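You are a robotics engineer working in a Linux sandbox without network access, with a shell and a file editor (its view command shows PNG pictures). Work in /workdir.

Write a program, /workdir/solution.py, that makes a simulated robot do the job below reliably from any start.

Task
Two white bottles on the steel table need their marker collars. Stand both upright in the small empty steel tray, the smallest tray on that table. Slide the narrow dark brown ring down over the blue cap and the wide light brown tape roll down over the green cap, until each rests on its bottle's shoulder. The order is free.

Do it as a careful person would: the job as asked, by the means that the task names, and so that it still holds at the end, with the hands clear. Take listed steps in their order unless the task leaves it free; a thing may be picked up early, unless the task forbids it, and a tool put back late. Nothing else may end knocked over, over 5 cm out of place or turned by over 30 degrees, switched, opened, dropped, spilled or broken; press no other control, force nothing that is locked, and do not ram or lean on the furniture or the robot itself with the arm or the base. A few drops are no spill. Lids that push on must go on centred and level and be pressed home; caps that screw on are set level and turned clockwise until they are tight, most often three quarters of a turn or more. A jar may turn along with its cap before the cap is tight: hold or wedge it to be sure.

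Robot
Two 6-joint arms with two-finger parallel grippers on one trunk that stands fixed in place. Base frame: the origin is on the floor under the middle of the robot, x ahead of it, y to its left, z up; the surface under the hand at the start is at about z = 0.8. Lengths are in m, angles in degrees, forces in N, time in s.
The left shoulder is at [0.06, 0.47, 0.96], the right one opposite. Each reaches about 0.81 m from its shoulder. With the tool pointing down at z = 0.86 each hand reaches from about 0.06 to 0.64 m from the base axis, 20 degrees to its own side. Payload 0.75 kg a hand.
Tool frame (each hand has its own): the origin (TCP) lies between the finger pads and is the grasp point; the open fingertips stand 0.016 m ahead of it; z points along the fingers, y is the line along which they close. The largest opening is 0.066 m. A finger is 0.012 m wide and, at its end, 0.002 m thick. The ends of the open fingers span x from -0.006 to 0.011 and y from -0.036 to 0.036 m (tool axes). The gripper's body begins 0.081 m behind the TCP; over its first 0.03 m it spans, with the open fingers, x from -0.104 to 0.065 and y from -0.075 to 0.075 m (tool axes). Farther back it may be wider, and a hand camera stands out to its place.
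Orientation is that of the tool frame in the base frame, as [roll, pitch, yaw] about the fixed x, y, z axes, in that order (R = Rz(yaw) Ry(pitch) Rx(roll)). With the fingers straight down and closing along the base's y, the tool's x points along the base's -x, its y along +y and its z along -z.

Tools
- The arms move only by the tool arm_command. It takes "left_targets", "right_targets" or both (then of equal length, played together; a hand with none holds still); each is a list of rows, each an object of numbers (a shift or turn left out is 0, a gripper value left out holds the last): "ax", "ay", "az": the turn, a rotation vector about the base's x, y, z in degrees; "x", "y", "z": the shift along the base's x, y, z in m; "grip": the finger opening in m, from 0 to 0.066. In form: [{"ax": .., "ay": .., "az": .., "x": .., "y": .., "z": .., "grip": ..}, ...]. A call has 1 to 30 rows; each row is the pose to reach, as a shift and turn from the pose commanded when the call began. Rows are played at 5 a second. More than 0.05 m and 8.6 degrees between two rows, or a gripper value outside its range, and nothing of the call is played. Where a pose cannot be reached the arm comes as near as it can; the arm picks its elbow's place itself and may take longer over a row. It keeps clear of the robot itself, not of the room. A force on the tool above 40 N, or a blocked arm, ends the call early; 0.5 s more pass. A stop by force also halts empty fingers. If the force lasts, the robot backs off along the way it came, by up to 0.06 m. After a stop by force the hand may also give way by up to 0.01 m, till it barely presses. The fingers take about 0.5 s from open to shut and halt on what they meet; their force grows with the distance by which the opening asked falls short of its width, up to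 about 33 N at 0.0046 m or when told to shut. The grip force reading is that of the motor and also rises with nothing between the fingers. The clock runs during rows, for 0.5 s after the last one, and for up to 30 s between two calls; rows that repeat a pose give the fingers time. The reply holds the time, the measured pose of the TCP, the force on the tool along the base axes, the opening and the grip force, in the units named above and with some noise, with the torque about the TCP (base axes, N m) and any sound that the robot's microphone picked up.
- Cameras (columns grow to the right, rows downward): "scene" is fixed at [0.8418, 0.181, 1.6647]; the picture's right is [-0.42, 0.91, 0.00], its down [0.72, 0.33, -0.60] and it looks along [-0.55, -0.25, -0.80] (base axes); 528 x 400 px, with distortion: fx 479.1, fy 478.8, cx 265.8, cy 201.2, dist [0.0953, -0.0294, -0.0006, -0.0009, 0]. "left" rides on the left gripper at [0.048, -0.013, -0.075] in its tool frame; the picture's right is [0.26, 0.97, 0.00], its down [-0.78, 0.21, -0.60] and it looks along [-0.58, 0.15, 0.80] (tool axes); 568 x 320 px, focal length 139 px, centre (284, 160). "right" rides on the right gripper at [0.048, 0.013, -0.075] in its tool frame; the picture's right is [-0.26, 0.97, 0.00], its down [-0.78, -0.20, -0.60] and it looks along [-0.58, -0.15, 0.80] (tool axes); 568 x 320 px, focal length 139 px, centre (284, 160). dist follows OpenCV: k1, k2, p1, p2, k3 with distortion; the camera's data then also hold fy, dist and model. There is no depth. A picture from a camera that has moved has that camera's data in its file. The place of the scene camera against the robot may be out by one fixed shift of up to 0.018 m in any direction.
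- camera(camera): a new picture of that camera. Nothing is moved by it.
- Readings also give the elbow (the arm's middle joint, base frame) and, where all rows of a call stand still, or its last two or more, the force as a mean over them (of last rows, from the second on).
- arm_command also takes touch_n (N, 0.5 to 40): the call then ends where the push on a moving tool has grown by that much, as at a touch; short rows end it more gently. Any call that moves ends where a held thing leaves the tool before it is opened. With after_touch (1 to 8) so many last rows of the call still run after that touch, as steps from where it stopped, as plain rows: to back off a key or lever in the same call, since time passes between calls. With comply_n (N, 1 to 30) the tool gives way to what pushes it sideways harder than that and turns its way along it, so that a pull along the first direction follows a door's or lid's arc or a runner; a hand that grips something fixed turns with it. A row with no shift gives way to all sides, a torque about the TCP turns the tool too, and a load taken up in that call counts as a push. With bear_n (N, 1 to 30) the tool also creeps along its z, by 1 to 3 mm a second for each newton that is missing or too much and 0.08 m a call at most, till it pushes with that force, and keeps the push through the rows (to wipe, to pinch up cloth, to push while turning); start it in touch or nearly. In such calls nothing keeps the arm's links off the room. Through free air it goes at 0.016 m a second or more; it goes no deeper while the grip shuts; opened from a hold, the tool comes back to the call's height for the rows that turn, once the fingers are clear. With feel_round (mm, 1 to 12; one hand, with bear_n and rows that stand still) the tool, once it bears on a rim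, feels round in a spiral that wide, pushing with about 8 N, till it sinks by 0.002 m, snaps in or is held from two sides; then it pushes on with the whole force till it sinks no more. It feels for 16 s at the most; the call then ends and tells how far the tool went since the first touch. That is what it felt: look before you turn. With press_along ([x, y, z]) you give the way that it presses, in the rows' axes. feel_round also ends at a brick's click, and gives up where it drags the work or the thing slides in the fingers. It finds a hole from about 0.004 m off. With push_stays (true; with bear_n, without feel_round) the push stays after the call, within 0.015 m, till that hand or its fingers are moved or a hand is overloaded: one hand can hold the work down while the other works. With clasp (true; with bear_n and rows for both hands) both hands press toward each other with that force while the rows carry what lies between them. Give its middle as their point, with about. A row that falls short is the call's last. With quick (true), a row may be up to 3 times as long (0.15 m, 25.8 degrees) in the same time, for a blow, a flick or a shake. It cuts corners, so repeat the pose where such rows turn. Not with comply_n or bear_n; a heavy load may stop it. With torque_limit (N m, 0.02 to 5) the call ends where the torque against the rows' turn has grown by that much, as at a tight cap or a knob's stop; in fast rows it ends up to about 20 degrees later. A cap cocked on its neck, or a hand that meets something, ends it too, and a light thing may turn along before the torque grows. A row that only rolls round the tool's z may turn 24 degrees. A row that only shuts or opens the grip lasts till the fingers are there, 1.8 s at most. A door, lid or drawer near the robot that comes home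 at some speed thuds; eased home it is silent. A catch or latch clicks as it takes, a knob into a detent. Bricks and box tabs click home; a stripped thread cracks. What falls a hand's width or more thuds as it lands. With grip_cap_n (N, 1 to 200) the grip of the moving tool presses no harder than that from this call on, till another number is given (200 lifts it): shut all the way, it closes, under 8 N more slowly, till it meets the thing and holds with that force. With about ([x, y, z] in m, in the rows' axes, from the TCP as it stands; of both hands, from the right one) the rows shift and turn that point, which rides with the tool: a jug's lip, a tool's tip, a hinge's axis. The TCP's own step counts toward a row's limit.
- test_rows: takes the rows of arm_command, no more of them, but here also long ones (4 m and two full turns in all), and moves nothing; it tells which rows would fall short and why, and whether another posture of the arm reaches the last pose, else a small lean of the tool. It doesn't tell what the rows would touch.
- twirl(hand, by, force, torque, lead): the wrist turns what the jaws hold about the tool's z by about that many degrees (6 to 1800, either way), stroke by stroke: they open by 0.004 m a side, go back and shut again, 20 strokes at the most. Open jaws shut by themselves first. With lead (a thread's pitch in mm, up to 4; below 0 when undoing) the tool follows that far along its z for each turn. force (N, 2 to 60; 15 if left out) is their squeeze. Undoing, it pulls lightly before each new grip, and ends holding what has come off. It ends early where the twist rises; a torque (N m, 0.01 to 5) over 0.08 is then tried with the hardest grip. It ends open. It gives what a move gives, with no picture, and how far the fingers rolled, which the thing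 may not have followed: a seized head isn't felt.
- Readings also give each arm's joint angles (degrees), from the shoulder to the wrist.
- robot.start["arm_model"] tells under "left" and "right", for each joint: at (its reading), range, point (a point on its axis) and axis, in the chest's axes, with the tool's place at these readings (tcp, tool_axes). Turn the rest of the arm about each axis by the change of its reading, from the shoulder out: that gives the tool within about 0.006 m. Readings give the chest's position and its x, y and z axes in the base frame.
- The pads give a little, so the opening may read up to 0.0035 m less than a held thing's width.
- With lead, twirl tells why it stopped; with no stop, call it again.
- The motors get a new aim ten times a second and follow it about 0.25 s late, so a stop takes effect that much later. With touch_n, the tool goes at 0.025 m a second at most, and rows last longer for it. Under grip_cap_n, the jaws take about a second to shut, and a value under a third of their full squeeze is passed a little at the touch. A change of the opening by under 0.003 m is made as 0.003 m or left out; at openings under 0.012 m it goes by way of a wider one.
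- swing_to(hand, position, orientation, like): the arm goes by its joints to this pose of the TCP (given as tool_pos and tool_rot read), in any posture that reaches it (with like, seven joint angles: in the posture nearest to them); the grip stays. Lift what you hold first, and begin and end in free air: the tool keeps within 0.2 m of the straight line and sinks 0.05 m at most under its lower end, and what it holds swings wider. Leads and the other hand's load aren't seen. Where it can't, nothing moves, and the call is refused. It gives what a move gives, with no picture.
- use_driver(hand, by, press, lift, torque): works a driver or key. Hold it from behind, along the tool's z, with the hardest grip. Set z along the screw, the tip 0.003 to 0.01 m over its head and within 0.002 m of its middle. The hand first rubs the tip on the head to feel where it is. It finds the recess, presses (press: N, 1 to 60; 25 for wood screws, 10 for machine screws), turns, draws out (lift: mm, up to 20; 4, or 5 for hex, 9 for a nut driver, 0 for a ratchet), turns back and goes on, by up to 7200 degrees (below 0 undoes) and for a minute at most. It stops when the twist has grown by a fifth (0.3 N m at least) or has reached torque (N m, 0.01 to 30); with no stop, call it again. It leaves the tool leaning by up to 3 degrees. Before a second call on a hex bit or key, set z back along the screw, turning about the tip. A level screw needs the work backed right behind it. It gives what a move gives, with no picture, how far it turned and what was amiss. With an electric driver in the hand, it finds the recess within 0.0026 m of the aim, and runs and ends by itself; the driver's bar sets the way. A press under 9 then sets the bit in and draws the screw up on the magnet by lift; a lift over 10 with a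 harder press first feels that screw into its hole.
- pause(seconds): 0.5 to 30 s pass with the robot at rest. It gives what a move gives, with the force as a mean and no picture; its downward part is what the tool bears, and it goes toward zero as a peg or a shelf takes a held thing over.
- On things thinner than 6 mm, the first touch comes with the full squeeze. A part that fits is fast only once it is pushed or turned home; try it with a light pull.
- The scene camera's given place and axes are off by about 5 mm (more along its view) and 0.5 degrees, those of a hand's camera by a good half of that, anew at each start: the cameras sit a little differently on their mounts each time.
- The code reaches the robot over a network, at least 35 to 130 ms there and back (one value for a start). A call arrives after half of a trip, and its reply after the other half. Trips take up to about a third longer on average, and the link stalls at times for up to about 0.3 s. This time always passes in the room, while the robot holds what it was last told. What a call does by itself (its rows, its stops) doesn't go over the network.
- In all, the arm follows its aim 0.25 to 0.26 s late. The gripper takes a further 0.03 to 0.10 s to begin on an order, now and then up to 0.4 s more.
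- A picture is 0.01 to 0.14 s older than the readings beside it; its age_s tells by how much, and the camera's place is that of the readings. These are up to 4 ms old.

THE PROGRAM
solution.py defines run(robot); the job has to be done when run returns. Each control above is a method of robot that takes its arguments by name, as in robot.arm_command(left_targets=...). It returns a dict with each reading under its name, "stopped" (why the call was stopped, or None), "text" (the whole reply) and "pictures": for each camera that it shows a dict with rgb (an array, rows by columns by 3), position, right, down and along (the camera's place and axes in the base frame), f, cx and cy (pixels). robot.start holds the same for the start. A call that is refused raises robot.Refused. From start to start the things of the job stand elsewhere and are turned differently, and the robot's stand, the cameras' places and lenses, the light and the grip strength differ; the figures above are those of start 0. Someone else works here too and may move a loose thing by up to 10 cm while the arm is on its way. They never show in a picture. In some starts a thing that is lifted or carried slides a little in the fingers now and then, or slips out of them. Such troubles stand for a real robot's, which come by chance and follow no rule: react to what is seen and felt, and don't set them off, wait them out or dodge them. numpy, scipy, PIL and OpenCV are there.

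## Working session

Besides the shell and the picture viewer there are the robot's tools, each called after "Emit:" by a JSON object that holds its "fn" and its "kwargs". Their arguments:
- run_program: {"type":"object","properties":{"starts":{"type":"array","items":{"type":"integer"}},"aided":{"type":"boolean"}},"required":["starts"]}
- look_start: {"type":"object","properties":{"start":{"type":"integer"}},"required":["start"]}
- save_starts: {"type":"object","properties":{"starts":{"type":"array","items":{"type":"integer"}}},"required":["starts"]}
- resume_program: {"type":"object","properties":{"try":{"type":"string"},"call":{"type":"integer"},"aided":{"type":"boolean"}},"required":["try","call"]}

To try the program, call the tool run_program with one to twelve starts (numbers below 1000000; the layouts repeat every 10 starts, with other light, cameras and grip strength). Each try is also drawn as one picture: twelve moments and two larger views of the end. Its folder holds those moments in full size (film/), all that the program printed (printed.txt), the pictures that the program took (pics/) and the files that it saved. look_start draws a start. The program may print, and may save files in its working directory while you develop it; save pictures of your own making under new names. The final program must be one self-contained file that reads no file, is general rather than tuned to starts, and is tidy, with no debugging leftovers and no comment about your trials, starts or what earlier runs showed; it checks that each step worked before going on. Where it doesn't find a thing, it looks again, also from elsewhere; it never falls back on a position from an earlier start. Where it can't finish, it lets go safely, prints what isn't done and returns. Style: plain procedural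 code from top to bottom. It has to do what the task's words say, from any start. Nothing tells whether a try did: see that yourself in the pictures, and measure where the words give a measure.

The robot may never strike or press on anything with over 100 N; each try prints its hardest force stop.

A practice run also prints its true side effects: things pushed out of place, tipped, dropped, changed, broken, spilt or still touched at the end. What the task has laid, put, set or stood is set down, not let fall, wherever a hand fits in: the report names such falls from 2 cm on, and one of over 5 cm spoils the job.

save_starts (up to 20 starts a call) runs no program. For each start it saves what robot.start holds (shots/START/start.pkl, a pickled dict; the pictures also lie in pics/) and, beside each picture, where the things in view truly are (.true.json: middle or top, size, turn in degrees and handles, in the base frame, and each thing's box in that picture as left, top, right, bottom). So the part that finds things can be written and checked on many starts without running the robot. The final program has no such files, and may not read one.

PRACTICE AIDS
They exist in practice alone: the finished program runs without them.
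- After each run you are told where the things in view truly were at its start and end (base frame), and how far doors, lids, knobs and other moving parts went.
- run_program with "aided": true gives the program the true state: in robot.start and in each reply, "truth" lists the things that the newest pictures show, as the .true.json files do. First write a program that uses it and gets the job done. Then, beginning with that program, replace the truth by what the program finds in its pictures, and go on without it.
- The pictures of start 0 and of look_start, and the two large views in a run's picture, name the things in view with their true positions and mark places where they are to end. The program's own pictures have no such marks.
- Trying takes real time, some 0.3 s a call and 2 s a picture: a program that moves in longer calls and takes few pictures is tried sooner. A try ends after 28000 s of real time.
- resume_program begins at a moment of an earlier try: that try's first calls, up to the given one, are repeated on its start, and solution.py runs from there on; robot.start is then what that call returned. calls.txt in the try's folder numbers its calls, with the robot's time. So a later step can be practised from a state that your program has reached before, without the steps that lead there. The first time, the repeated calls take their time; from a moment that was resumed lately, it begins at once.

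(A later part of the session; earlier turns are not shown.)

```bash
cd /workdir && sed -n 830,1234p solution.py
```

```text
def beside_cap(name, side, frame):
    """From above a cap to where a held ring leaves it in plain view."""
    return side * (THINGS[name]["radius"] + 0.036) * unit(flat(frame[:, 1]))


def way_in(frame, axis):
    """The side from which the fingers come to a thing."""
    return way_out(frame) if axis[2] == 1.0 else -frame[:, 2]


def jaws_across(frame, axis):
    """These tool axes, rolled the shorter way till the jaws close square to an axis."""
    across = np.cross(frame[:, 2], axis)
    across = unit(across * np.sign(across @ frame[:, 1]) + 0.05 * frame[:, 1])
    return np.column_stack([np.cross(across, frame[:, 2]), across, frame[:, 2]])


def raising(grasp, last_frame, top, axis):
    """Tool poses that raise a thing about its lowest edge: a ring turns with the hand, a bottle swivels in it."""
    thing, frame, poses = THINGS[grasp["name"]], last_frame, []
    edge = top - thing["height"] * axis + thing["body"] * unit(np.cross(axis, np.cross(axis, UP)))
    for part in np.linspace(1, 0, int(np.ceil(angle_between(axis, UP) / 16)) + 1):
        lift = turn_onto(axis, UP, part)
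        frame = turn_onto(UP, lift @ axis) @ last_frame if thing["bore"] else jaws_across(frame, lift @ axis)
        poses.insert(0, (edge + lift @ (top - edge) - grasp_offset(grasp, frame, lift @ axis), frame))
    return poses


def clearance(state, points, apart_from):
    """How far each point lies from the tray's rim, the robot's base and the known things."""
    outside = np.abs(tray_coordinates(state, points)[:, :2]) - TRAY_HALF + 0.01
    gaps = [np.maximum(np.abs(outside.max(axis=1)) - 0.01, points[:, 2] - TABLE_Z - TRAY_RIM),
            np.maximum(points[:, 0] - BASE_FRONT, points[:, 2] - BASE_TOP)]
    for name in set(state["axes"]) - {"tray", apart_from}:
        thing, offsets = THINGS[name], points - place_of(state, name)
        along = offsets @ state["axes"][name]
        radial = np.sqrt(np.abs(np.sum(offsets ** 2, axis=1) - along ** 2))
        gaps += [np.maximum.reduce([radial - radius, along + drop, -along - thing["height"]])
                 for radius, drop in ((thing["radius"], 0.0), (thing["body"], 0.035))]
    return np.min(gaps, axis=0)


def strain(state, hand, tcp, frame, name):
    """How awkward a pose is: stretched, cramped, with a straight or rolled wrist, or close to other things."""
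    angles, twists = posture(hand, tcp, frame)
    reach = tcp - HAND_LENGTH * frame[:, 2] - SHOULDERS[hand]
    finger = np.vstack(FINGER_PARTS) + [0, approach_opening(name, tcp) / 2, 0]
    points = tcp + np.vstack([GRIPPER_BODY, finger, finger * [1, -1, 1]]) @ frame.T
    gaps = np.minimum(clearance(state, points, name), points[:, 2] - TABLE_Z)
    weight, stretch = THINGS[name]["weight"], np.linalg.norm(reach)
    excess = [(stretch - 0.53) / 0.012,
              (stretch - 0.577 + 0.0055 * weight) / 0.003,
              (0.19 - np.linalg.norm(flat(reach))) / 0.02,
              (26 + 1.8 * weight * ramp(stretch, 0.5, 0.55) - angles[3]) / 3,
              (angles[3] - 112) / 3,
              (angle_between(twists[2, :3], twists[3, :3]) - 50) / 25,
              (angle_between(twists[3, :3], frame[:, 1]) - 100) / 15,
              (abs(frame[2, 1]) - 0.15) / 0.15,
              (0.03 - gaps[:len(GRIPPER_BODY)].min()) / 0.006,
              (0.015 - gaps[len(GRIPPER_BODY):].min()) / 0.004 * (not on_a_bottle(name, tcp))]
    return np.sum(np.maximum(excess, 0) ** 2)


def best_pose_above(state, grasp, top, axis=UP):
    """The least cost at which a grasp takes or leaves a thing here, and the tool's pose with the thing lifted."""
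    name, reach = grasp["name"], top - SHOULDERS[grasp["hand"]]
    tilted, outward = axis[2] < 1.0, np.degrees(np.arctan2(reach[1], reach[0]))
    swings = np.arange(-90, 91, 15)
    if tilted:
        swings = np.arange(-180, 180, 15) + (np.degrees(np.arctan2(axis[1], axis[0])) - outward) % 15
    best = (np.inf, None)
    for swing in sorted(swings, key=abs):
        frame = tool_frame(outward + swing, grasp["lean"])
        cost = turning = (swing / (150 if tilted else 50)) ** 2
        if cost >= min(best[0], MAX_STRAIN):
            break
        poses = raising(grasp, frame, top, axis)
        hand_over_body = np.array([frame[:, 2], -poses[0][1] @ unit(CAMERA_PLACE)]) @ axis - [0.25, 0.55]
        cost = turning = turning + np.sum(np.maximum(hand_over_body / 0.04, 0) ** 2)
        above = at_height(poses[-1][0], carry_height(name) - grasp_offset(grasp, frame, UP)[2])
        hover = poses[0][0] + HOVER * way_in(poses[0][1], axis)
        stations = [(above, frame), (hover, poses[0][1])] + poses
        if tilted:
            stations.append((at_height(hover, TRAVEL_Z), poses[0][1]))
        if on_a_bottle(name, top):
            stations.append((above + beside_cap(name, grasp["side"], frame), frame))
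        for station in stations:
            if cost < min(best[0], MAX_STRAIN):
                cost = max(cost, turning + strain(state, grasp["hand"], *station, name))
        if cost < min(best[0], MAX_STRAIN):
            best = (cost, (above, frame))
    return best


def passage(state, hand, first, last, name):
    """The highest strain on the straight way between two poses of the tool."""
    way = Rotation.from_matrix(last[1] @ first[1].T).as_rotvec(degrees=True)
    return max(strain(state, hand, first[0] + part * (last[0] - first[0]), turn(part * way) @ first[1], name)
               for part in np.linspace(0.2, 0.8, 5))


def plan_grasp(state, name, top, axis, goal):
    """The hand, lean and side of a ring with which a thing in this pose is best brought to a goal."""
    poses = [(top, axis)]
    if name in COLLARS and axis[2] < 0.3:
        poses.append((top - RING_HEIGHT * axis, -axis))
    best = dict(cost=np.inf)
    for hand, camera_side in zip(HANDS, (-1, 1)):
        sides, steepest, scale = ((camera_side, -camera_side), 45, 15) if name in COLLARS else ((0,), 65, 30)
        for side, lean, pose in product(sides, range(10, steepest + 1, 5), poses):
            grasp = dict(name=name, hand=hand, side=side, lean=lean, pose=pose)
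            cost, ends = ((lean - 15) / scale) ** 2 + (side == -camera_side), []
            for end in ((goal, UP), pose):
                if cost < best["cost"]:
                    extra, above = best_pose_above(state, grasp, *end)
                    cost, ends = cost + extra, ends + [above]
            if cost < best["cost"]:
                cost += passage(state, hand, *ends, name)
            if cost < best["cost"]:
                best = dict(grasp, cost=cost, frame=ends[1][1])
    return best


def goal_of(state, name):
    """Where a thing's top is to end: a ring's on its bottle, a bottle's in the tray, with room for its collar."""
    if name in COLLARS:
        return seat_of(state, name)
    along, across = turn([0, 0, state["tray_yaw"]]).T[:2]
    middle = at_height(place_of(state, "tray"), TABLE_Z + TRAY_FLOOR + THINGS[name]["height"])
    along, across = along * np.sign(along[1]), -across * np.sign(across[0])
    places = np.array([middle + a * along + b * across for a in (0.07, -0.07, 0.08, -0.08) for b in (0.036, -0.036)])
    costs = np.linalg.norm(places - places[0 if name == "blue" else 2], axis=1)
    for other in set(state["axes"]) - {"tray", name}:
        if in_tray(state, place_of(state, other)):
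            costs += 20 * np.maximum(0.125 - np.linalg.norm(flat(places - place_of(state, other)), axis=1), 0)
    return places[costs.argmin()]


def free_places(state, name, near):
    """Places on the table where a thing can stand well clear of all else, the nearest first."""
    places = np.array([(x, y, TABLE_Z + 0.02) for x in state["table_from"] + np.arange(0.03, 0.2, 0.03)
                       for y in np.arange(-0.39, 0.4, 0.03)])
    places = places[clearance(state, places, name) > THINGS[name]["body"] + 0.035]
    places = [at_height(place, TABLE_Z + THINGS[name]["height"]) for place in places if not in_tray(state, place)]
    return sorted(places, key=lambda place: np.linalg.norm(flat(place - near)))


def choose_grasp(state, name):
    """A grasp to bring a thing to its goal or else to a stopover, from where another grasp does."""
    top, axis, goal = place_of(state, name), state["axes"][name], goal_of(state, name)
    best = dict(plan_grasp(state, name, top, axis, goal), stopover=None)
    between = np.array([state["table_from"], 0.0, 0.0])
    for place in free_places(state, name, between)[:6:2] + free_places(state, name, top)[:1]:
        if best["cost"] > 12 and not (upright(state, name) and np.linalg.norm(place - top) < 0.05):
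            grasp = dict(plan_grasp(state, name, top, axis, place), stopover=place)
            grasp["cost"] += 10 + plan_grasp(state, name, place, UP, goal)["cost"]
            best = min(best, grasp, key=lambda option: option["cost"])
    if not np.isfinite(best["cost"]):
        raise RuntimeError("no hand can take it")
    return best


def way_round(state, hand, frame, source, goal):
    """A place to pass, if any is needed, so that a carried bottle keeps clear of the other things."""
    name = state[hand]["holds"]
    foot = cylinder(-THINGS[name]["height"] * UP, UP, THINGS[name]["body"] + 0.03, 0.0)
    best = (np.inf, [])
    for shift in sorted(np.linspace(-0.2, 0.2, 11), key=abs):
        for part in (0.5, 0.25, 0.75, 0.0, 1.0):
            via = source + part * (goal - source) + shift * unit(np.cross(goal - source, UP))
            cost = 20 * abs(shift) + strain(state, hand, via - frame @ state[hand]["offset"], frame, name) / 3
            for end in (source, goal):
                swept = (np.linspace(via, end, 20)[:, None] + foot).reshape(-1, 3)
                overlap = np.maximum(-clearance(state, swept, name), 0).reshape(20, -1).max(axis=1)
                cost += np.mean((overlap / 0.001) ** 2) * np.linalg.norm(via - end)
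            if cost < best[0]:
                best = (cost, [via] if abs(shift) > 0.01 else [])
    return best[1]


# ---------------------------------------------------------------- handling

def held_top(state, hand):
    tcp, frame = true_pose(state, hand)
    return tcp + frame @ state[hand]["offset"]


def held_tilt(state, hand, frame):
    return angle_between(frame @ state[hand]["axis"], UP)


def look_at_held(state, hand):
    """Measure how the held thing lies in the fingers; the view, with that thing marked as hiding."""
    arm, view = state[hand], look(state, hand)
    thing = THINGS[arm["holds"]]
    tcp, frame = true_pose(state, hand)
    from_tool = dict(view, position=(view["position"] - tcp) @ frame, axes=view["axes"] @ frame)
    offset, axis, share = fit_held(from_tool, arm["holds"], arm["offset"], arm["axis"])
    if share > 0.3:
        arm.update(offset=offset, axis=axis)
    hide(view, cylinder(held_top(state, hand), frame @ arm["axis"], thing["body"], thing["height"]))
    return view


def bring(state, hand, top, frame, step):
    """Move the top of the held thing to a place."""
    move(state, hand, top - frame @ state[hand]["offset"], frame, step)


def close_in(state, grasp):
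    """Bring the open fingers round a thing in steps, each checked by the hand's camera."""
    name, hand = grasp["name"], grasp["hand"]
    top, axis = grasp["pose"]
    if not upright(state, name):
        set_place(state, name, top, 0.01, axis)
    frame = raising(grasp, grasp["frame"], top, axis)[0][1]
    offset, out, width = grasp_offset(grasp, frame, axis), way_in(frame, axis), approach_opening(name, top)
    hover = top - offset + HOVER * out
    if hover[2] < TRAVEL_Z - 0.015:
        move(state, hand, at_height(hover, TRAVEL_Z), frame, 0.04)
    for height, step, within, tolerance in APPROACH:
        for _ in range(3):
            move(state, hand, place_of(state, name) - offset + height * out, frame, step, width)
            if not (spot if upright(state, name) else follow)(state, look(state, hand), name, within):
                raise RuntimeError("it is no longer where it was")
            miss = np.linalg.norm(place_of(state, name) - offset + height * out - true_pose(state, hand)[0])
            if miss < tolerance:
                break
        if miss > 2 * tolerance:
            raise RuntimeError("the fingers could not be lined up with it")


def pick_up(state, grasp):
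    """Grip a thing, raise it upright if it has fallen, and lift it."""
    name, hand = grasp["name"], grasp["hand"]
    close_in(state, grasp)
    swivels = name not in COLLARS and not upright(state, name)
    set_grip(state, hand, 0.0, SWIVEL_GRIP if swivels else FULL_GRIP)
    if not grips(state, hand, name):
        set_grip(state, hand, approach_opening(name, place_of(state, name)))
        raise RuntimeError("the fingers missed it")
    frame = grasp["frame"]
    state[hand].update(holds=name, offset=grasp_offset(grasp, frame, UP) @ frame, axis=UP @ frame)
    if swivels:
        for pose in raising(grasp, frame, place_of(state, name), grasp["pose"][1])[1:]:
            move(state, hand, *pose, 0.01)
        set_grip(state, hand, 0.0)
    elif upright(state, name):
        frame = true_pose(state, hand)[1]
    bring(state, hand, at_height(held_top(state, hand), carry_height(name)), frame, 0.018)
    look_at_held(state, hand)


def carry(state, grasp, goal, beside=False):
    """Carry the held thing to above a goal, or beside that, as level as the arm allows; the tool's axes there."""
    name, hand = grasp["name"], grasp["hand"]
    arm, above = state[hand], at_height(goal, carry_height(name))
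    planned = best_pose_above(state, grasp, goal)[1]
    if planned is None:
        raise RuntimeError("its place is out of reach")
    options = []
    for swing, part in product((0, -15, 15, -30, 30), np.linspace(0, 0.9, 7)):
        frame = turn(swing * UP) @ turn_onto(planned[1] @ arm["axis"], UP, part) @ planned[1]
        stop = above + beside * beside_cap(name, grasp["side"], frame)
        cost = max(strain(state, hand, top - frame @ arm["offset"], frame, name) for top in (goal, above, stop))
        options.append((cost + (swing / 15) ** 2 + (angle_between(frame @ arm["axis"], UP) / 2) ** 2, stop, frame))
    _, stop, frame = min(options, key=lambda option: option[0])
    if name not in COLLARS:
        for place in way_round(state, hand, frame, at_height(held_top(state, hand), above[2]), above):
            bring(state, hand, place, frame, 0.012)
    bring(state, hand, stop, frame, 0.02 if name in COLLARS else 0.012)
    return frame


def let_go(state, hand, height):
    """Open the fingers just clear of the thing, draw them out and see that it stays."""
    name, state[hand]["holds"] = state[hand]["holds"], None
    set_place(state, name, at_height(held_top(state, hand), height), 0.01)
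    tcp, frame = true_pose(state, hand)
    set_grip(state, hand, wall(name) + 0.009 if name in COLLARS else OPEN)
    move(state, hand, tcp + 0.06 * way_out(frame), frame, 0.012)
    if not spot(state, look(state, hand), name, 0.03):
        raise RuntimeError("it did not stay as it was put")


def stand_down(state, grasp, place=None):
    """Stand the held thing at a place on the table or else at its place in the tray."""
    name, hand = grasp["name"], grasp["hand"]
    for tilt_limit in (6, 10, 18, 18):
        frame = carry(state, grasp, goal_of(state, name) if place is None else place)
        look_at_held(state, hand)
        spot_tray(state, look(state, "scene"))
        goal = goal_of(state, name) if place is None else place
        if np.linalg.norm(flat(goal - held_top(state, hand))) < 0.015 and held_tilt(state, hand, frame) < tilt_limit:
            break
    else:
        raise RuntimeError("it could not be brought over its place")
    bring(state, hand, goal + 0.012 * UP, frame, 0.01)
    bring(state, hand, goal - 0.005 * UP, frame, 0.006)
    look_at_held(state, hand)
    if held_top(state, hand)[2] > goal[2] + 0.015:
        raise RuntimeError("it came to rest on something")
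    let_go(state, hand, goal[2])


def slide_on(state, grasp):
    """Hold the ring beside its cap, measure both, and lower it in checked steps onto the shoulder."""
    name, hand = grasp["name"], grasp["hand"]
    tilt_limit = 7 + state["failures"][name]
    for _ in range(4):
        frame = carry(state, grasp, goal_of(state, name), True)
        expected = goal_of(state, name)
        if not spot(state, look_at_held(state, hand), COLLARS[name], 0.05):
            spot(state, look(state, "scene"), COLLARS[name], 0.12)
            continue
        goal = goal_of(state, name)
        if np.linalg.norm(goal - expected) > 0.015 or held_tilt(state, hand, frame) > tilt_limit:
            continue
        bring(state, hand, at_height(goal, carry_height(name)), frame, 0.015)
        for height, leeway in ((RING_HEIGHT + 0.012, 2), (0.025, 3), (-0.004, 6)):
            bring(state, hand, goal + height * UP, frame, 0.008)
            look_at_held(state, hand)
            caught = held_top(state, hand)[2] > goal[2] + max(height, 0) + 0.01 and height < RING_HEIGHT
            if caught or held_tilt(state, hand, frame) > tilt_limit + leeway:
                break
        else:
            let_go(state, hand, goal[2])
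            return
        bring(state, hand, at_height(goal, carry_height(name)), frame, 0.012)
    raise RuntimeError("it could not be lined up with the cap")


def give_way(state, grasp):
    """Set down what the hand still holds, at a free place or else right below, and park the hand."""
    name, hand = grasp["name"], grasp["hand"]
    for attempt in range(5):
        try:
            if state[hand]["holds"]:
                top, frame = held_top(state, hand), true_pose(state, hand)[1]
                places = free_places(state, name, top)[:30:3]
                if places and attempt < 2:
                    bring(state, hand, at_height(top, carry_height(name)), frame, 0.012)
                    stand_down(state, grasp, min(places, key=lambda place: best_pose_above(state, grasp, place)[0]))
                else:
                    with suppress(RuntimeError):
                        bring(state, hand, at_height(top, standing_height(state, name, top)), frame, 0.006)
                    if state[hand]["holds"]:
                        let_go(state, hand, standing_height(state, name, top))
            park(state, hand)
            return
        except (RuntimeError, state["robot"].Refused) as trouble:
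            print(f"While clearing the {hand} hand: {trouble}.")
    raise RuntimeError(f"the {hand} hand cannot be parked")


def handle(state, name):
    """One go at bringing a thing to its goal, or to a stopover on the way there."""
    grasp = None
    try:
        grasp = choose_grasp(state, name)
        pick_up(state, grasp)
        if grasp["stopover"] is None and name in COLLARS:
            slide_on(state, grasp)
        else:
            stand_down(state, grasp, grasp["stopover"])
        if grasp["stopover"] is None:
            state["done"].add(name)
    except (RuntimeError, state["robot"].Refused) as trouble:
        print(f"The {THINGS[name]['title']}: {trouble}.")
        state["failures"][name] += 1
        state["doubted"].add(name)
    if grasp:
        give_way(state, grasp)


def work(state):
    """Look at the table and handle the next thing, till nothing more can be done."""
    for hand in HANDS:
        park(state, hand)
        look(state, hand)
    for rounds_left in range(MAX_ROUNDS, -1, -1):
        found = survey(state)
        ready = [name for name in ("green", "blue", "wide", "narrow")
                 if name in found - state["done"] and state["failures"][name] < MAX_FAILURES
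                 and (COLLARS[name] in state["done"] if name in COLLARS else "tray" in found)]
        if not ready or not rounds_left:
            return
        if state["table_from"] is None:
            state["table_from"] = min(place_of(state, name)[0] for name in found)
        handle(state, min(ready, key=lambda name: state["failures"][name] // 3))


def run(robot):
    state = dict(robot=robot, reading=robot.start, axes={}, tray_yaw=0.0, table_from=None, done=set(), doubted=set(),
                 failures=dict.fromkeys(THINGS, 0), mean=np.zeros(33),
                 cov=np.diag(np.r_[JOINT_ERRORS, JOINT_ERRORS, SCENE_ERRORS, np.ones(15)] ** 2))
    for hand in HANDS:
        state[hand] = dict(play=np.zeros(4), load=0.0, holds=None, mount=None)
    try:
        work(state)
    except (RuntimeError, robot.Refused) as trouble:
        print(f"Giving up: {trouble}.")
    undone = [THINGS[name]["title"] for name in THINGS if name not in state["done"]]
    print("Not done: " + ", ".join(undone) + "." if undone else "Both bottles stand in the tray with their collars on.")
```

Emit:
{"fn": "run_program", "kwargs": {"starts": [100,211,322,433,544,655,766,877,988,1099,1210,1321], "aided": false}}

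```text
start 100: the program ran to its end; ended at 123 s after 98 calls; force stops 0; side effects: none; picture: runs/029_start100/film.png
truly, at the start (base frame, m): saline bottle middle [0.438, 0.214, 0.895], turned -86.0 degrees; steel tray top [0.5, -0.003, 0.804], turned -90.0 degrees; nearly spent tape roll middle [0.312, 0.203, 0.824], turned -70.0 degrees; peptone bottle middle [0.565, -0.229, 0.885], turned -85.0 degrees; spare tape roll middle [0.281, -0.219, 0.824], turned 37.0 degrees; steel freezing tray middle [0.5, -0.003, 0.821], turned -90.0 degrees
truly, at the end (base frame, m): saline bottle middle [0.465, 0.068, 0.899], turned -96.0 degrees; steel tray top [0.5, -0.003, 0.804], turned -90.0 degrees; nearly spent tape roll middle [0.46, 0.077, 0.967], turned -41.0 degrees; peptone bottle middle [0.458, -0.078, 0.889], turned -67.0 degrees; spare tape roll middle [0.457, -0.078, 0.954], turned 1.0 degrees
truly, parts that move: third carton left flap turns from 90 (shut) to 0 (open) degrees: -0 at the start, -0 to -0 on the way, -0 at the end
Both bottles stand in the tray with their collars on.

start 211: the program ran to its end; ended at 193 s after 134 calls; force stops 0; side effects: none; picture: runs/029_start211/film.png
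truly, at the start (base frame, m): saline bottle middle [0.414, 0.379, 0.895], turned -87.0 degrees; steel tray top [0.536, 0.136, 0.804], turned 100.0 degrees; nearly spent tape roll middle [0.253, 0.389, 0.824], turned 84.0 degrees; peptone bottle middle [0.39, -0.173, 0.885], turned -79.0 degrees; spare tape roll middle [0.269, 0.083, 0.824], turned 100.0 degrees; steel freezing tray middle [0.536, 0.136, 0.821], turned 100.0 degrees; steel cup middle [0.607, 0.484, 0.851], turned 5.0 degrees
truly, at the end (base frame, m): saline bottle middle [0.488, 0.199, 0.899], turned -104.0 degrees; steel tray top [0.536, 0.136, 0.804], turned 100.0 degrees; nearly spent tape roll middle [0.487, 0.2, 0.967], turned 121.0 degrees; peptone bottle middle [0.514, 0.06, 0.889], turned -35.0 degrees; spare tape roll middle [0.514, 0.063, 0.954], turned -161.0 degrees
truly, parts that move: third carton left flap turns from 90 (shut) to 0 (open) degrees: -0 at the start, -0 to -0 on the way, -0 at the end
The wide tape roll: it is no longer where it was.
Both bottles stand in the tray with their collars on.

start 322: the program ran to its end; ended at 246 s after 168 calls; force stops 0; side effects: none; picture: runs/029_start322/film.png
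truly, at the start (base frame, m): saline bottle middle [0.526, 0.084, 0.895], turned -88.0 degrees; steel tray top [0.611, -0.17, 0.804], turned -91.0 degrees; nearly spent tape roll middle [0.302, -0.12, 0.824], turned -158.0 degrees; peptone bottle middle [0.492, -0.535, 0.885], turned 68.0 degrees; spare tape roll middle [0.317, -0.446, 0.824], turned -74.0 degrees; third carton front flap middle [0.572, -0.641, 0.802], turned to 0.0 degrees (shut 90.0, open 0.0)
truly, at the end (base frame, m): saline bottle middle [0.582, -0.102, 0.899], turned -134.0 degrees; steel tray top [0.611, -0.17, 0.804], turned -91.0 degrees; nearly spent tape roll middle [0.578, -0.105, 0.967], turned 146.0 degrees; peptone bottle middle [0.577, -0.234, 0.889], turned 103.0 degrees; spare tape roll middle [0.577, -0.234, 0.954], turned -79.0 degrees
truly, parts that move: third carton front flap turns from 90 (shut) to 0 (open) degrees: 0 at the start, 0 to 0 on the way, 0 at the end; third carton lid turns from 90 (shut) to 0 (open) degrees: -0 at the start, -0 to -0 on the way, -0 at the end; third carton left flap turns from 90 (shut) to 0 (open) degrees: -0 at the start, -0 to -0 on the way, -0 at the end
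The bottle with the blue cap: it slipped out of the fingers.
The bottle with the blue cap: it slipped out of the fingers.
The bottle with the blue cap: it slipped out of the fingers.
Both bottles stand in the tray with their collars on.

start 433: the program ran to its end; ended at 152 s after 112 calls; force stops 0; side effects: none; picture: runs/029_start433/film.png
truly, at the start (base frame, m): saline bottle middle [0.314, 0.367, 0.895], turned 6.0 degrees; steel tray top [0.528, 0.05, 0.804], turned 79.0 degrees; nearly spent tape roll middle [0.275, 0.165, 0.824], turned -49.0 degrees; peptone bottle middle [0.465, -0.266, 0.885], turned -12.0 degrees; spare tape roll middle [0.262, -0.059, 0.824], turned 9.0 degrees; steel freezing tray middle [0.528, 0.05, 0.821], turned 79.0 degrees
truly, at the end (base frame, m): saline bottle middle [0.507, 0.139, 0.899], turned 40.0 degrees; steel tray top [0.528, 0.05, 0.804], turned 79.0 degrees; nearly spent tape roll middle [0.508, 0.14, 0.967], turned 4.0 degrees; peptone bottle middle [0.478, -0.01, 0.889], turned 25.0 degrees; spare tape roll middle [0.478, -0.011, 0.954], turned -26.0 degrees; steel cup middle [0.607, 0.462, 0.851], turned 5.0 degrees
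truly, parts that move: third carton left flap turns from 90 (shut) to 0 (open) degrees: -0 at the start, -0 to -0 on the way, -0 at the end; third carton front flap turns from 90 (shut) to 0 (open) degrees: 0 at the start, 0 to 0 on the way, 0 at the end
The wide tape roll: it is no longer where it was.
Both bottles stand in the tray with their collars on.

start 544: the program ran to its end; ended at 189 s after 135 calls; force stops 0; side effects: none; picture: runs/029_start544/film.png
truly, at the start (base frame, m): saline bottle middle [0.371, 0.382, 0.895], turned -111.0 degrees; steel tray top [0.527, 0.072, 0.804], turned 98.0 degrees; nearly spent tape roll middle [0.255, 0.164, 0.824], turned -10.0 degrees; peptone bottle middle [0.476, -0.256, 0.885], turned -148.0 degrees; spare tape roll middle [0.271, -0.064, 0.824], turned -80.0 degrees; steel freezing tray middle [0.527, 0.072, 0.821], turned 98.0 degrees
truly, at the end (base frame, m): saline bottle middle [0.476, 0.134, 0.899], turned -133.0 degrees; steel tray top [0.527, 0.072, 0.804], turned 98.0 degrees; nearly spent tape roll middle [0.477, 0.136, 0.967], turned 38.0 degrees; peptone bottle middle [0.51, 0.008, 0.889], turned -100.0 degrees; spare tape roll middle [0.506, 0.003, 0.954], turned -128.0 degrees
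truly, parts that move: third carton left flap turns from 90 (shut) to 0 (open) degrees: -0 at the start, -0 to -0 on the way, -0 at the end; third carton front flap turns from 90 (shut) to 0 (open) degrees: 0 at the start, 0 to 0 on the way, 0 at the end
The wide tape roll: it could not be lined up with the cap.
Both bottles stand in the tray with their collars on.

start 655: the program ran to its end; ended at 131 s after 100 calls; force stops 0; side effects: none; picture: runs/029_start655/film.png
truly, at the start (base frame, m): saline bottle middle [0.294, 0.22, 0.895], turned 80.0 degrees; steel tray top [0.5, -0.071, 0.804], turned -90.0 degrees; nearly spent tape roll middle [0.284, 0.043, 0.824], turned 105.0 degrees; peptone bottle middle [0.416, -0.315, 0.885], turned 111.0 degrees; spare tape roll middle [0.269, -0.213, 0.824], turned 102.0 degrees; steel freezing tray middle [0.5, -0.071, 0.821], turned -90.0 degrees
truly, at the end (base frame, m): saline bottle middle [0.468, 0.0, 0.899], turned 109.0 degrees; steel tray top [0.5, -0.071, 0.804], turned -90.0 degrees; nearly spent tape roll middle [0.465, 0.003, 0.967], turned 147.0 degrees; peptone bottle middle [0.464, -0.139, 0.889], turned 123.0 degrees; spare tape roll middle [0.464, -0.139, 0.954], turned 74.0 degrees
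truly, parts that move: third carton left flap turns from 90 (shut) to 0 (open) degrees: -0 at the start, -0 to -0 on the way, -0 at the end; third carton front flap turns from 90 (shut) to 0 (open) degrees: 0 at the start, 0 to 0 on the way, 0 at the end
Both bottles stand in the tray with their collars on.

start 766: the program ran to its end; ended at 128 s after 98 calls; force stops 0; side effects: none; picture: runs/029_start766/film.png
truly, at the start (base frame, m): saline bottle middle [0.307, 0.205, 0.895], turned 38.0 degrees; steel tray top [0.532, -0.065, 0.804], turned 80.0 degrees; nearly spent tape roll middle [0.262, 0.041, 0.824], turned 47.0 degrees; peptone bottle middle [0.474, -0.326, 0.885], turned 166.0 degrees; spare tape roll middle [0.275, -0.29, 0.824], turned 142.0 degrees; steel cup middle [0.607, 0.254, 0.851], turned 5.0 degrees; steel freezing tray middle [0.532, -0.065, 0.821], turned 80.0 degrees
truly, at the end (base frame, m): saline bottle middle [0.506, 0.001, 0.899], turned 73.0 degrees; steel tray top [0.532, -0.065, 0.804], turned 80.0 degrees; nearly spent tape roll middle [0.506, 0.008, 0.967], turned 98.0 degrees; peptone bottle middle [0.489, -0.124, 0.889], turned -176.0 degrees; spare tape roll middle [0.491, -0.124, 0.954], turned 114.0 degrees; third carton front flap middle [0.521, -0.59, 0.802], turned to 0.0 degrees (shut 90.0, open 0.0)
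truly, parts that move: third carton front flap turns from 90 (shut) to 0 (open) degrees: 0 at the start, 0 to 0 on the way, 0 at the end; third carton left flap turns from 90 (shut) to 0 (open) degrees: -0 at the start, -0 to -0 on the way, -0 at the end; third carton lid turns from 90 (shut) to 0 (open) degrees: -0 at the start, -0 to -0 on the way, -0 at the end
Both bottles stand in the tray with their collars on.

start 877: the program ran to its end; ended at 153 s after 117 calls; force stops 0; side effects: none; picture: runs/029_start877/film.png
truly, at the start (base frame, m): saline bottle middle [0.457, 0.167, 0.895], turned 147.0 degrees; steel tray top [0.5, -0.126, 0.804], turned -90.0 degrees; nearly spent tape roll middle [0.271, -0.058, 0.824], turned 62.0 degrees; peptone bottle middle [0.458, -0.486, 0.885], turned -10.0 degrees; spare tape roll middle [0.268, -0.225, 0.824], turned 113.0 degrees; steel freezing tray middle [0.5, -0.126, 0.821], turned -90.0 degrees
truly, at the end (base frame, m): saline bottle middle [0.471, -0.057, 0.899], turned 161.0 degrees; nearly spent tape roll middle [0.47, -0.059, 0.967], turned 97.0 degrees; peptone bottle middle [0.465, -0.195, 0.889], turned 27.0 degrees; spare tape roll middle [0.467, -0.196, 0.954], turned 108.0 degrees
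truly, parts that move: third carton front flap turns from 90 (shut) to 0 (open) degrees: 0 at the start, 0 to 0 on the way, 0 at the end; third carton left flap turns from 90 (shut) to 0 (open) degrees: -0 at the start, -0 to -0 on the way, -0 at the end; third carton lid turns from 90 (shut) to 0 (open) degrees: -0 at the start, -0 to -0 on the way, -0 at the end
The wide tape roll: it slipped out of the fingers.
Both bottles stand in the tray with their collars on.

start 988: the program ran to its end; ended at 121 s after 107 calls; force stops 0; side effects: none; picture: runs/029_start988/film.png
truly, at the start (base frame, m): saline bottle middle [0.381, 0.052, 0.895], turned 102.0 degrees; steel tray top [0.506, -0.175, 0.804], turned -93.0 degrees; nearly spent tape roll middle [0.263, -0.079, 0.824], turned 102.0 degrees; peptone bottle middle [0.373, -0.474, 0.885], turned 147.0 degrees; spare tape roll middle [0.3, -0.27, 0.824], turned -90.0 degrees; steel cup middle [0.607, 0.211, 0.851], turned 5.0 degrees; steel freezing tray middle [0.506, -0.175, 0.821], turned -93.0 degrees
truly, at the end (base frame, m): saline bottle middle [0.473, -0.112, 0.899], turned 85.0 degrees; nearly spent tape roll middle [0.473, -0.113, 0.967], turned 66.0 degrees; peptone bottle middle [0.466, -0.257, 0.889], turned 175.0 degrees; spare tape roll middle [0.467, -0.256, 0.954], turned -74.0 degrees
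truly, parts that move: third carton front flap turns from 90 (shut) to 0 (open) degrees: 0 at the start, 0 to 0 on the way, 0 at the end; third carton left flap turns from 90 (shut) to 0 (open) degrees: -0 at the start, -0 to -0 on the way, -0 at the end
Both bottles stand in the tray with their collars on.

start 1099: the program ran to its end; ended at 131 s after 98 calls; force stops 0; side effects: none; picture: runs/029_start1099/film.png
truly, at the start (base frame, m): saline bottle middle [0.358, 0.407, 0.895], turned 65.0 degrees; steel tray top [0.506, 0.059, 0.804], turned 87.0 degrees; nearly spent tape roll middle [0.251, 0.236, 0.824], turned 22.0 degrees; peptone bottle middle [0.535, -0.238, 0.885], turned -64.0 degrees; spare tape roll middle [0.278, -0.027, 0.824], turned 58.0 degrees; steel freezing tray middle [0.506, 0.059, 0.821], turned 87.0 degrees
truly, at the end (base frame, m): saline bottle middle [0.477, 0.124, 0.899], turned 39.0 degrees; steel tray top [0.506, 0.059, 0.804], turned 87.0 degrees; nearly spent tape roll middle [0.478, 0.126, 0.967], turned 62.0 degrees; peptone bottle middle [0.464, -0.012, 0.889], turned -41.0 degrees; spare tape roll middle [0.465, -0.011, 0.954], turned 94.0 degrees
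truly, parts that move: third carton left flap turns from 90 (shut) to 0 (open) degrees: -0 at the start, -0 to -0 on the way, -0 at the end
Both bottles stand in the tray with their collars on.

start 1210: the program ran to its end; ended at 127 s after 98 calls; force stops 0; side effects: none; picture: runs/029_start1210/film.png
truly, at the start (base frame, m): saline bottle middle [0.438, 0.214, 0.895], turned -86.0 degrees; steel tray top [0.5, -0.003, 0.804], turned -90.0 degrees; nearly spent tape roll middle [0.312, 0.203, 0.824], turned -70.0 degrees; peptone bottle middle [0.565, -0.229, 0.885], turned -85.0 degrees; spare tape roll middle [0.281, -0.219, 0.824], turned 37.0 degrees; steel freezing tray middle [0.5, -0.003, 0.821], turned -90.0 degrees
truly, at the end (base frame, m): saline bottle middle [0.47, 0.07, 0.899], turned -95.0 degrees; steel tray top [0.5, -0.003, 0.804], turned -90.0 degrees; nearly spent tape roll middle [0.471, 0.071, 0.967], turned -39.0 degrees; peptone bottle middle [0.47, -0.076, 0.889], turned -68.0 degrees; spare tape roll middle [0.469, -0.076, 0.954], turned 2.0 degrees
truly, parts that move: third carton left flap turns from 90 (shut) to 0 (open) degrees: -0 at the start, -0 to -0 on the way, -0 at the end
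Both bottles stand in the tray with their collars on.

start 1321: the program ran to its end; ended at 150 s after 122 calls; force stops 0; side effects: none; picture: runs/029_start1321/film.png
truly, at the start (base frame, m): saline bottle middle [0.414, 0.379, 0.895], turned -87.0 degrees; steel tray top [0.536, 0.136, 0.804], turned 100.0 degrees; nearly spent tape roll middle [0.253, 0.389, 0.824], turned 84.0 degrees; peptone bottle middle [0.39, -0.173, 0.885], turned -79.0 degrees; spare tape roll middle [0.269, 0.083, 0.824], turned 100.0 degrees
truly, at the end (base frame, m): saline bottle middle [0.488, 0.193, 0.899], turned -110.0 degrees; steel tray top [0.536, 0.136, 0.804], turned 100.0 degrees; nearly spent tape roll middle [0.488, 0.194, 0.967], turned 118.0 degrees; peptone bottle middle [0.524, 0.054, 0.889], turned -32.0 degrees; spare tape roll middle [0.52, 0.058, 0.954], turned -165.0 degrees
truly, parts that move: third carton left flap turns from 90 (shut) to 0 (open) degrees: -0 at the start, -0 to -0 on the way, -0 at the end
Both bottles stand in the tray with their collars on.
```

View /workdir/runs/029_start100/film.png

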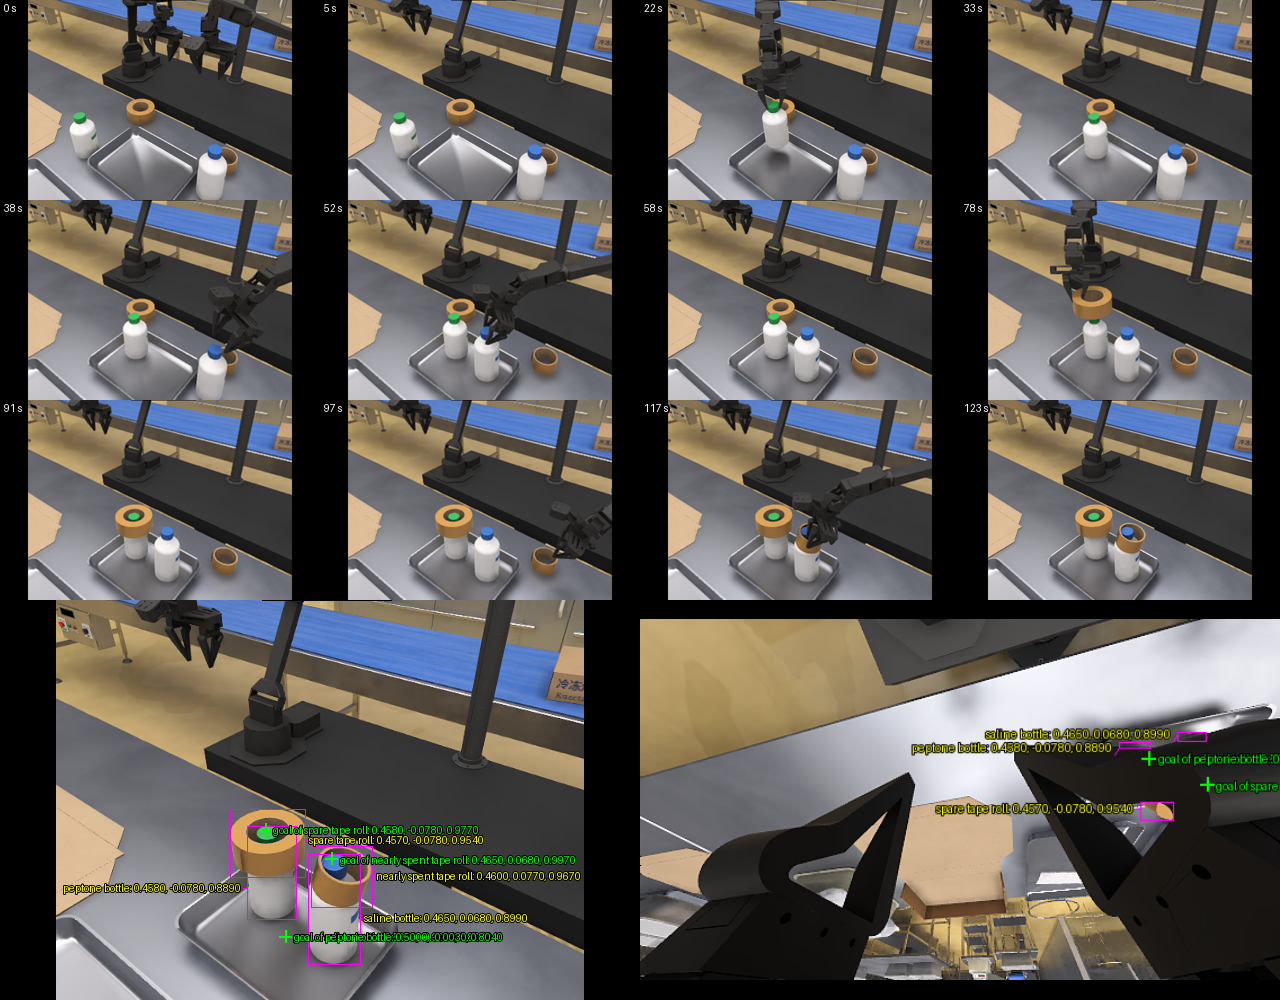

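View /workdir/runs/029_start322/film.png

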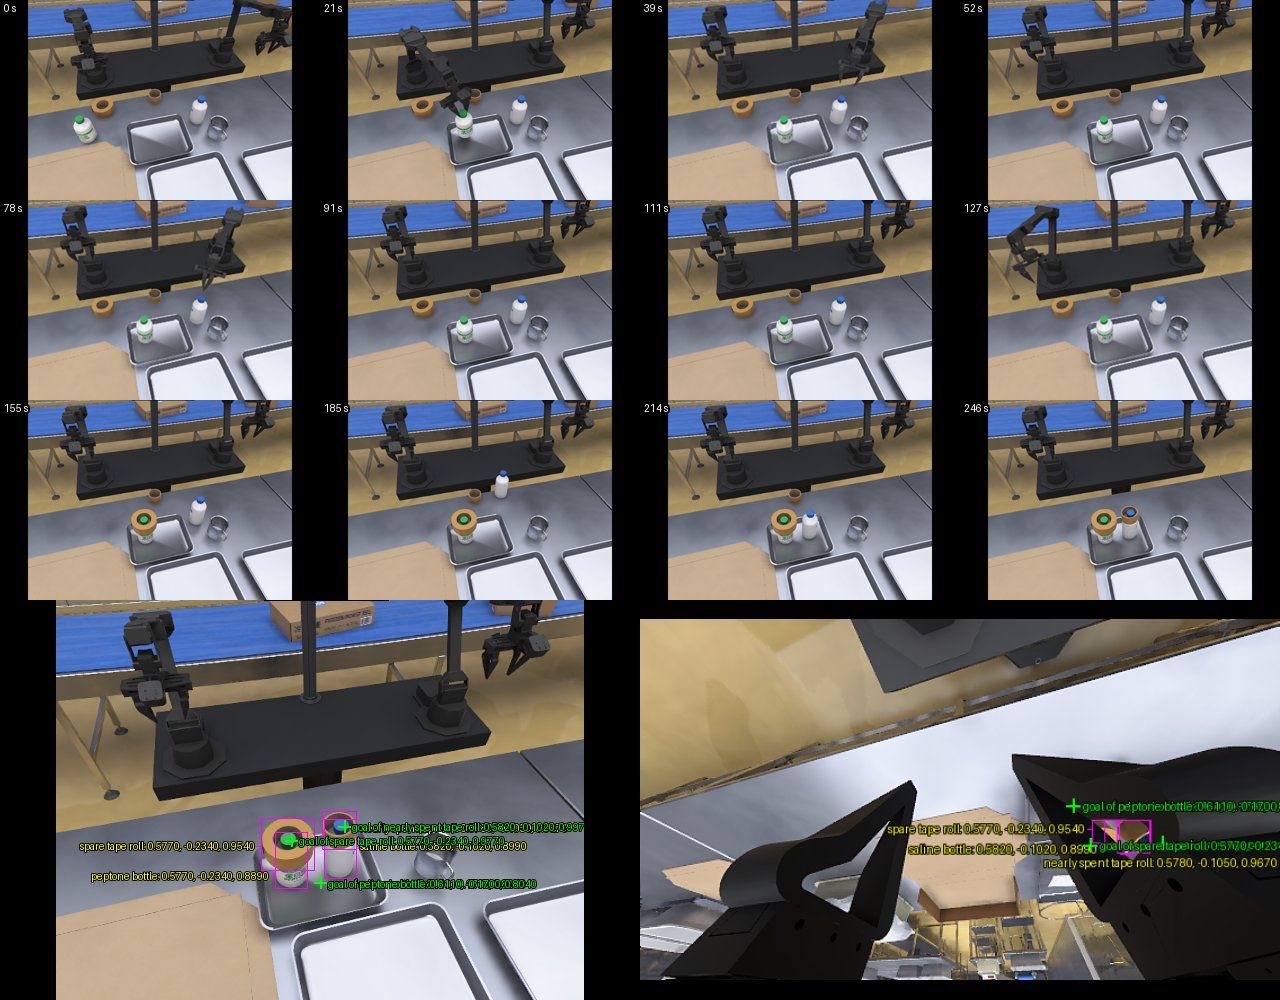

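```bash
cd /workdir && ls runs/029_start322 runs/029_start322/film && cat runs/029_start322/calls.txt | cut -c1-150 | sed -n 20,100p
```

```text
runs/029_start322:
calls.txt
film
film.png
pics
printed.txt
solution.py

runs/029_start322/film:
00_0s.png
01_21s.png
02_39s.png
03_52s.png
04_78s.png
05_91s.png
06_111s.png
07_127s.png
08_155s.png
09_185s.png
10_214s.png
11_246s.png
20 24.1 s arm_command
21 24.2 s camera
22 26.3 s arm_command
23 28.1 s arm_command
24 28.1 s camera
25 29.4 s arm_command
26 32.0 s arm_command
27 32.0 s camera
28 39.0 s arm_command
29 39.0 s camera
30 40.5 s arm_command
31 40.5 s camera
32 42.0 s arm_command
33 42.1 s camera
34 43.6 s arm_command
35 45.6 s arm_command
36 47.0 s arm_command
37 47.9 s arm_command
38 50.9 s arm_command
39 51.0 s camera
40 51.7 s camera
41 57.3 s arm_command
42 57.4 s camera
43 60.0 s arm_command
44 60.1 s camera
45 70.9 s arm_command
46 70.9 s camera
47 72.4 s arm_command
48 72.5 s camera
49 73.9 s arm_command
50 74.0 s camera
51 75.6 s arm_command
52 77.6 s arm_command
53 78.6 s arm_command
54 81.8 s arm_command
55 81.8 s camera
56 82.6 s camera
57 87.8 s arm_command
58 87.8 s camera
59 90.5 s arm_command
60 90.5 s camera
61 100.1 s arm_command
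62 100.1 s camera
63 101.6 s arm_command
64 101.7 s camera
65 103.2 s arm_command
66 103.2 s camera
67 104.8 s arm_command
68 106.9 s arm_command
69 107.8 s arm_command
70 111.0 s arm_command
71 111.1 s camera
72 111.9 s camera
73 117.1 s arm_command
74 117.2 s camera
75 119.8 s arm_command
76 119.9 s camera
77 126.7 s arm_command
78 128.4 s arm_command
79 128.5 s camera
80 130.0 s arm_command
81 130.0 s camera
82 131.5 s arm_command
83 131.6 s camera
84 132.8 s arm_command
85 135.8 s arm_command
86 135.8 s camera
87 140.7 s arm_command
88 140.7 s camera
89 143.1 s arm_command
90 144.5 s arm_command
91 144.5 s camera
92 146.5 s arm_command
93 146.5 s camera
94 148.1 s arm_command
95 148.2 s camera
96 149.7 s arm_command
97 151.5 s arm_command
98 151.5 s camera
99 152.8 s arm_command
100 155.4 s arm_command
```

```bash
cd /workdir && ls runs/029_start322/pics | grep png | tr '\n' ' '; echo; ls runs/029_start100/pics | grep png | tr '\n' ' '; echo; cat pics.py; cat wrap.py; cat sh.sh; grep -n "# DEV" src/*.py
```

```text
000_left.png 000_right.png 000_scene.png 002_left.png 004_right.png 005_scene.png 008_right.png 011_right.png 013_right.png 016_right.png 019_right.png 020_scene.png 023_right.png 027_right.png 031_scene.png 034_left.png 036_left.png 038_left.png 046_scene.png 047_scene.png 050_left.png 052_scene.png 055_left.png 057_left.png 059_left.png 065_scene.png 066_scene.png 069_left.png 071_scene.png 074_left.png 076_left.png 078_left.png 084_scene.png 085_scene.png 087_left.png 090_scene.png 094_right.png 096_right.png 098_right.png 102_right.png 104_right.png 108_right.png 110_right.png 112_right.png 116_right.png 119_scene.png 121_left.png 123_left.png 126_left.png 129_left.png 131_left.png 132_scene.png 135_left.png 138_left.png 142_scene.png 144_right.png 146_right.png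 148_right.png 152_right.png 154_right.png 155_scene.png 158_right.png 161_right.png 165_scene.png 168_right.png 170_right.png 172_right.png 176_right.png 178_right.png 181_right.png 183_right.png 186_right.png 189_right.png 192_scene.png 
000_left.png 000_right.png 000_scene.png 002_left.png 005_right.png 006_scene.png 009_right.png 012_right.png 014_right.png 018_right.png 020_right.png 021_scene.png 024_right.png 028_right.png 032_scene.png 034_left.png 037_left.png 039_left.png 042_left.png 045_left.png 046_scene.png 049_left.png 053_left.png 057_scene.png 061_right.png 063_right.png 065_right.png 069_right.png 071_right.png 075_right.png 077_right.png 080_right.png 083_right.png 087_scene.png 091_left.png 093_left.png 095_left.png 099_left.png 101_left.png 105_left.png 107_left.png 109_left.png 113_left.png 116_scene.png 
import sys
from dev import *
# usage: pics.py scale cols run:n,n,n ...
k=float(sys.argv[1]); ims=[]
for a in sys.argv[3:]:
    run,ns=a.split(':')[:2]; crop=[int(x) for x in a.split(':')[2].split(',')] if a.count(':')>1 else None
    for n in ns.split(','):
        L=pickle.load(open(f'/workdir/runs/{run}/log.pkl','rb')); im=list(L[int(n)][2]['pictures'].values())[0]['rgb'][:,:,::-1].copy()
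        if crop: im=im[crop[1]:crop[3],crop[0]:crop[2]]
        im=cv2.resize(im,None,fx=k,fy=k,interpolation=cv2.INTER_CUBIC); cv2.putText(im,run[9:]+'#'+n,(5,18),0,0.6,(0,255,255),2); ims.append(im)
cv2.imwrite('/workdir/v/z.png',tile(ims,int(sys.argv[2])))


import pickle as _pk, sys as _sys, traceback as _tb
_NAMES={'saline bottle':'blue','peptone bottle':'green','nearly spent tape roll':'narrow','spare tape roll':'wide','steel freezing tray':'tray'}
np.set_printoptions(precision=3, suppress=True, linewidth=200)
_run=run
class _Proxy:
    def __init__(s,r): s.r=r; s.log=[('start',{},r.start)]; s.start=r.start; s.Refused=r.Refused; s.last={}; s.tr(r.start)
    def tr(s,r):
        for t in r.get('truth') or []:
            n=_NAMES.get(t['name'])
            if n:
                v=np.r_[t['centre'],t.get('tilt',0)/1000]
                if n not in s.last or np.abs(v-s.last[n]).max()>0.0015: print('      TRUE',n,t['centre'],'tilt',t.get('tilt'),'yaw',t['yaw']); s.last[n]=v
    def sab(s,k,kw):
        if not _SAB or k!='arm_command' or s.start['time']>1: return
        if 'plan' not in s.__dict__:
            g=np.random.default_rng(int(s.start['pictures']['scene']['rgb'].sum())+_SEED); s.plan={str(g.choice(c)):g.uniform(lo,hi) for c,lo,hi in _SAB}
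        h='left' if 'left_targets' in kw else 'right'; n=_ST[0][h]['holds'] if _ST else None; rows=kw[h+'_targets']
        if n in s.plan and np.hypot(rows[-1].get('x',0),rows[-1].get('y',0))>0.06:
            if s.plan[n]>1: s.plan[n]-=1; return
            i=int(s.plan.pop(n)*len(rows)); rows=[dict(x) for x in (rows+[rows[-1]]*3)[:i+3]]; rows[i]['grip']=min(wall(n)+.02,.066)
            s.r.arm_command(**{h+'_targets':rows}); print('SABOTAGE',n)
            return dict(s.r.arm_command(**{h+'_targets':[{'grip':0.0}]}),stopped='dropped')
    def __getattr__(s,k):
        def f(**kw):
            r=s.sab(k,kw) or getattr(s.r,k)(**kw); s.log.append((k,kw,r))
            if k=='arm_command':
                h='left' if 'left_targets' in kw else 'right'
                print('#%d %s t=%.0f n=%d'%(len(s.log)-1,h[0],r['time'],len(kw[h+'_targets'])),r[h+'_tool_pos'],'F%.0f'%np.linalg.norm(r[h+'_wrist_force']),'w',r[h+'_grip_width'],(r['stopped'] or '')[:150],*[l for l in r['text'].split('\n') if 'sound' in l or 'heard' in l])
            elif k=='camera': print('#%d cam %s'%(len(s.log)-1,kw['camera']))
            else: print('#%d %s'%(len(s.log)-1,k))
            s.tr(r); return r
        return f
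def run(robot):
    o=_sys.stdout; _sys.stdout=open('out.txt','w'); p=_Proxy(robot)
    try: _run(p)
    except Exception: print('CRASH',_tb.format_exc())
    finally:
        _sys.stdout.close(); _sys.stdout=o; _pk.dump(p.log,open('log.pkl','wb')); _pk.dump(_POSES,open('poses.pkl','wb')); _pk.dump(_STATES,open('states.pkl','wb'))
    print(''.join(l[:110].rstrip()+'\n' for l in open('out.txt') if 'TROUBLE' in l or 'CRASH' in l or 'stopped' in l or 'Not done' in l)[:600])
_survey=survey
def survey(state):
    if state['robot'].start['time']>1 and not state['axes']:
        state['doubted']|=set(_DOUBT); look(state,'scene')
        for n in ('blue','green'):
            c=state['robot'].last[n]
            if abs(c[2]-.804-THINGS[n]['height']/2)<.002: set_place(state,n,c[:3]+[0,0,THINGS[n]['height']/2],.003); state['done'].add(n)
    _ST[:]=[state]; f=_survey(state); _STATES.append((len(state['robot'].log),_cp.deepcopy({k:v for k,v in state.items() if k not in('robot','reading')}))); return f
_DOUBT=['green','blue','wide','narrow']
import copy as _cp
_ST=[]; _POSES=[]; _STATES=[]; _fp=find_pose
def find_pose(views,name,*a):
    p=_ST[0]['robot']; _POSES.append(dict(name=name,i=len(p.log),true=p.last.get(name),views=[dict(camera=v['camera'],position=v['position'],axes=v['axes'],clear=np.packbits(v['clear']>0),pic=[r['pictures'][v['camera']] for k,kw,r in p.log if kw.get('camera')==v['camera']][-1]) for v in views]))
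    return _fp(views,name,*a)
_SEED=0
_SAB=[]
#!/bin/bash
grep -v '^The \|^While' /workdir/runs/$1/out.txt | sed -E 's/stopped in row ([0-9]+) .*force on the tool.*/FSTOP\1/; s/stopped in row ([0-9]+) .*left the tool.*/LEFT\1/; s/ yaw [-0-9.]+//; s/ +/ /g; s/\[ /[/g; s/ \]/]/g; s/,//g; s/([0-9])\.([0-9]{3})[0-9]/\1.\2/g; s/\b0\././g' | awk '/^#[0-9]+ cam/{printf " |%s",$1; next} /^ /{printf "%s", $0; next} {printf "\n%s",$0}'; echo
src/d_look.py:113:    print("  spot", view["camera"], name, top, "%.2f %.2f %.0f" % (score, share, angle_between(axis, UP)))  # DEV
src/d_look.py:127:    print("  follow", name, top, axis, "%.2f %.2f" % (scores.max(), share))  # DEV
src/d_look.py:143:    print("  tray", view["camera"], middle, yaw, "%.2f" % score)  # DEV
src/d_look.py:211:        print("  POSE", name, top, axis, "%.2f" % score)  # DEV
src/d_look.py:213:        print("  INSPECT", name, top - axis * THINGS[name]["height"] / 2, axis, "%.2f" % share)  # DEV
src/f_job.py:21:    print("  held", arm["holds"], "slid", np.round((offset - arm["offset"]) * 1000), "%.0f" % angle_between(axis, arm["axis"]), tcp + frame @ offset, "tilt %.0f %.2f" % (angle_between(frame @ axis, UP), share))  # DEV
src/f_job.py:70:            look(state, hand)  # DEV
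src/f_job.py:176:            print("TROUBLE give way", trouble)  # DEV
src/f_job.py:186:        print("PLAN", name, grasp["hand"], grasp["side"], grasp["lean"], "%.1f" % grasp["cost"], grasp["stopover"])  # DEV
src/f_job.py:195:        print("TROUBLE", name, trouble)  # DEV
src/f_job.py:213:        print("ROUND", sorted(found), ready)  # DEV
```

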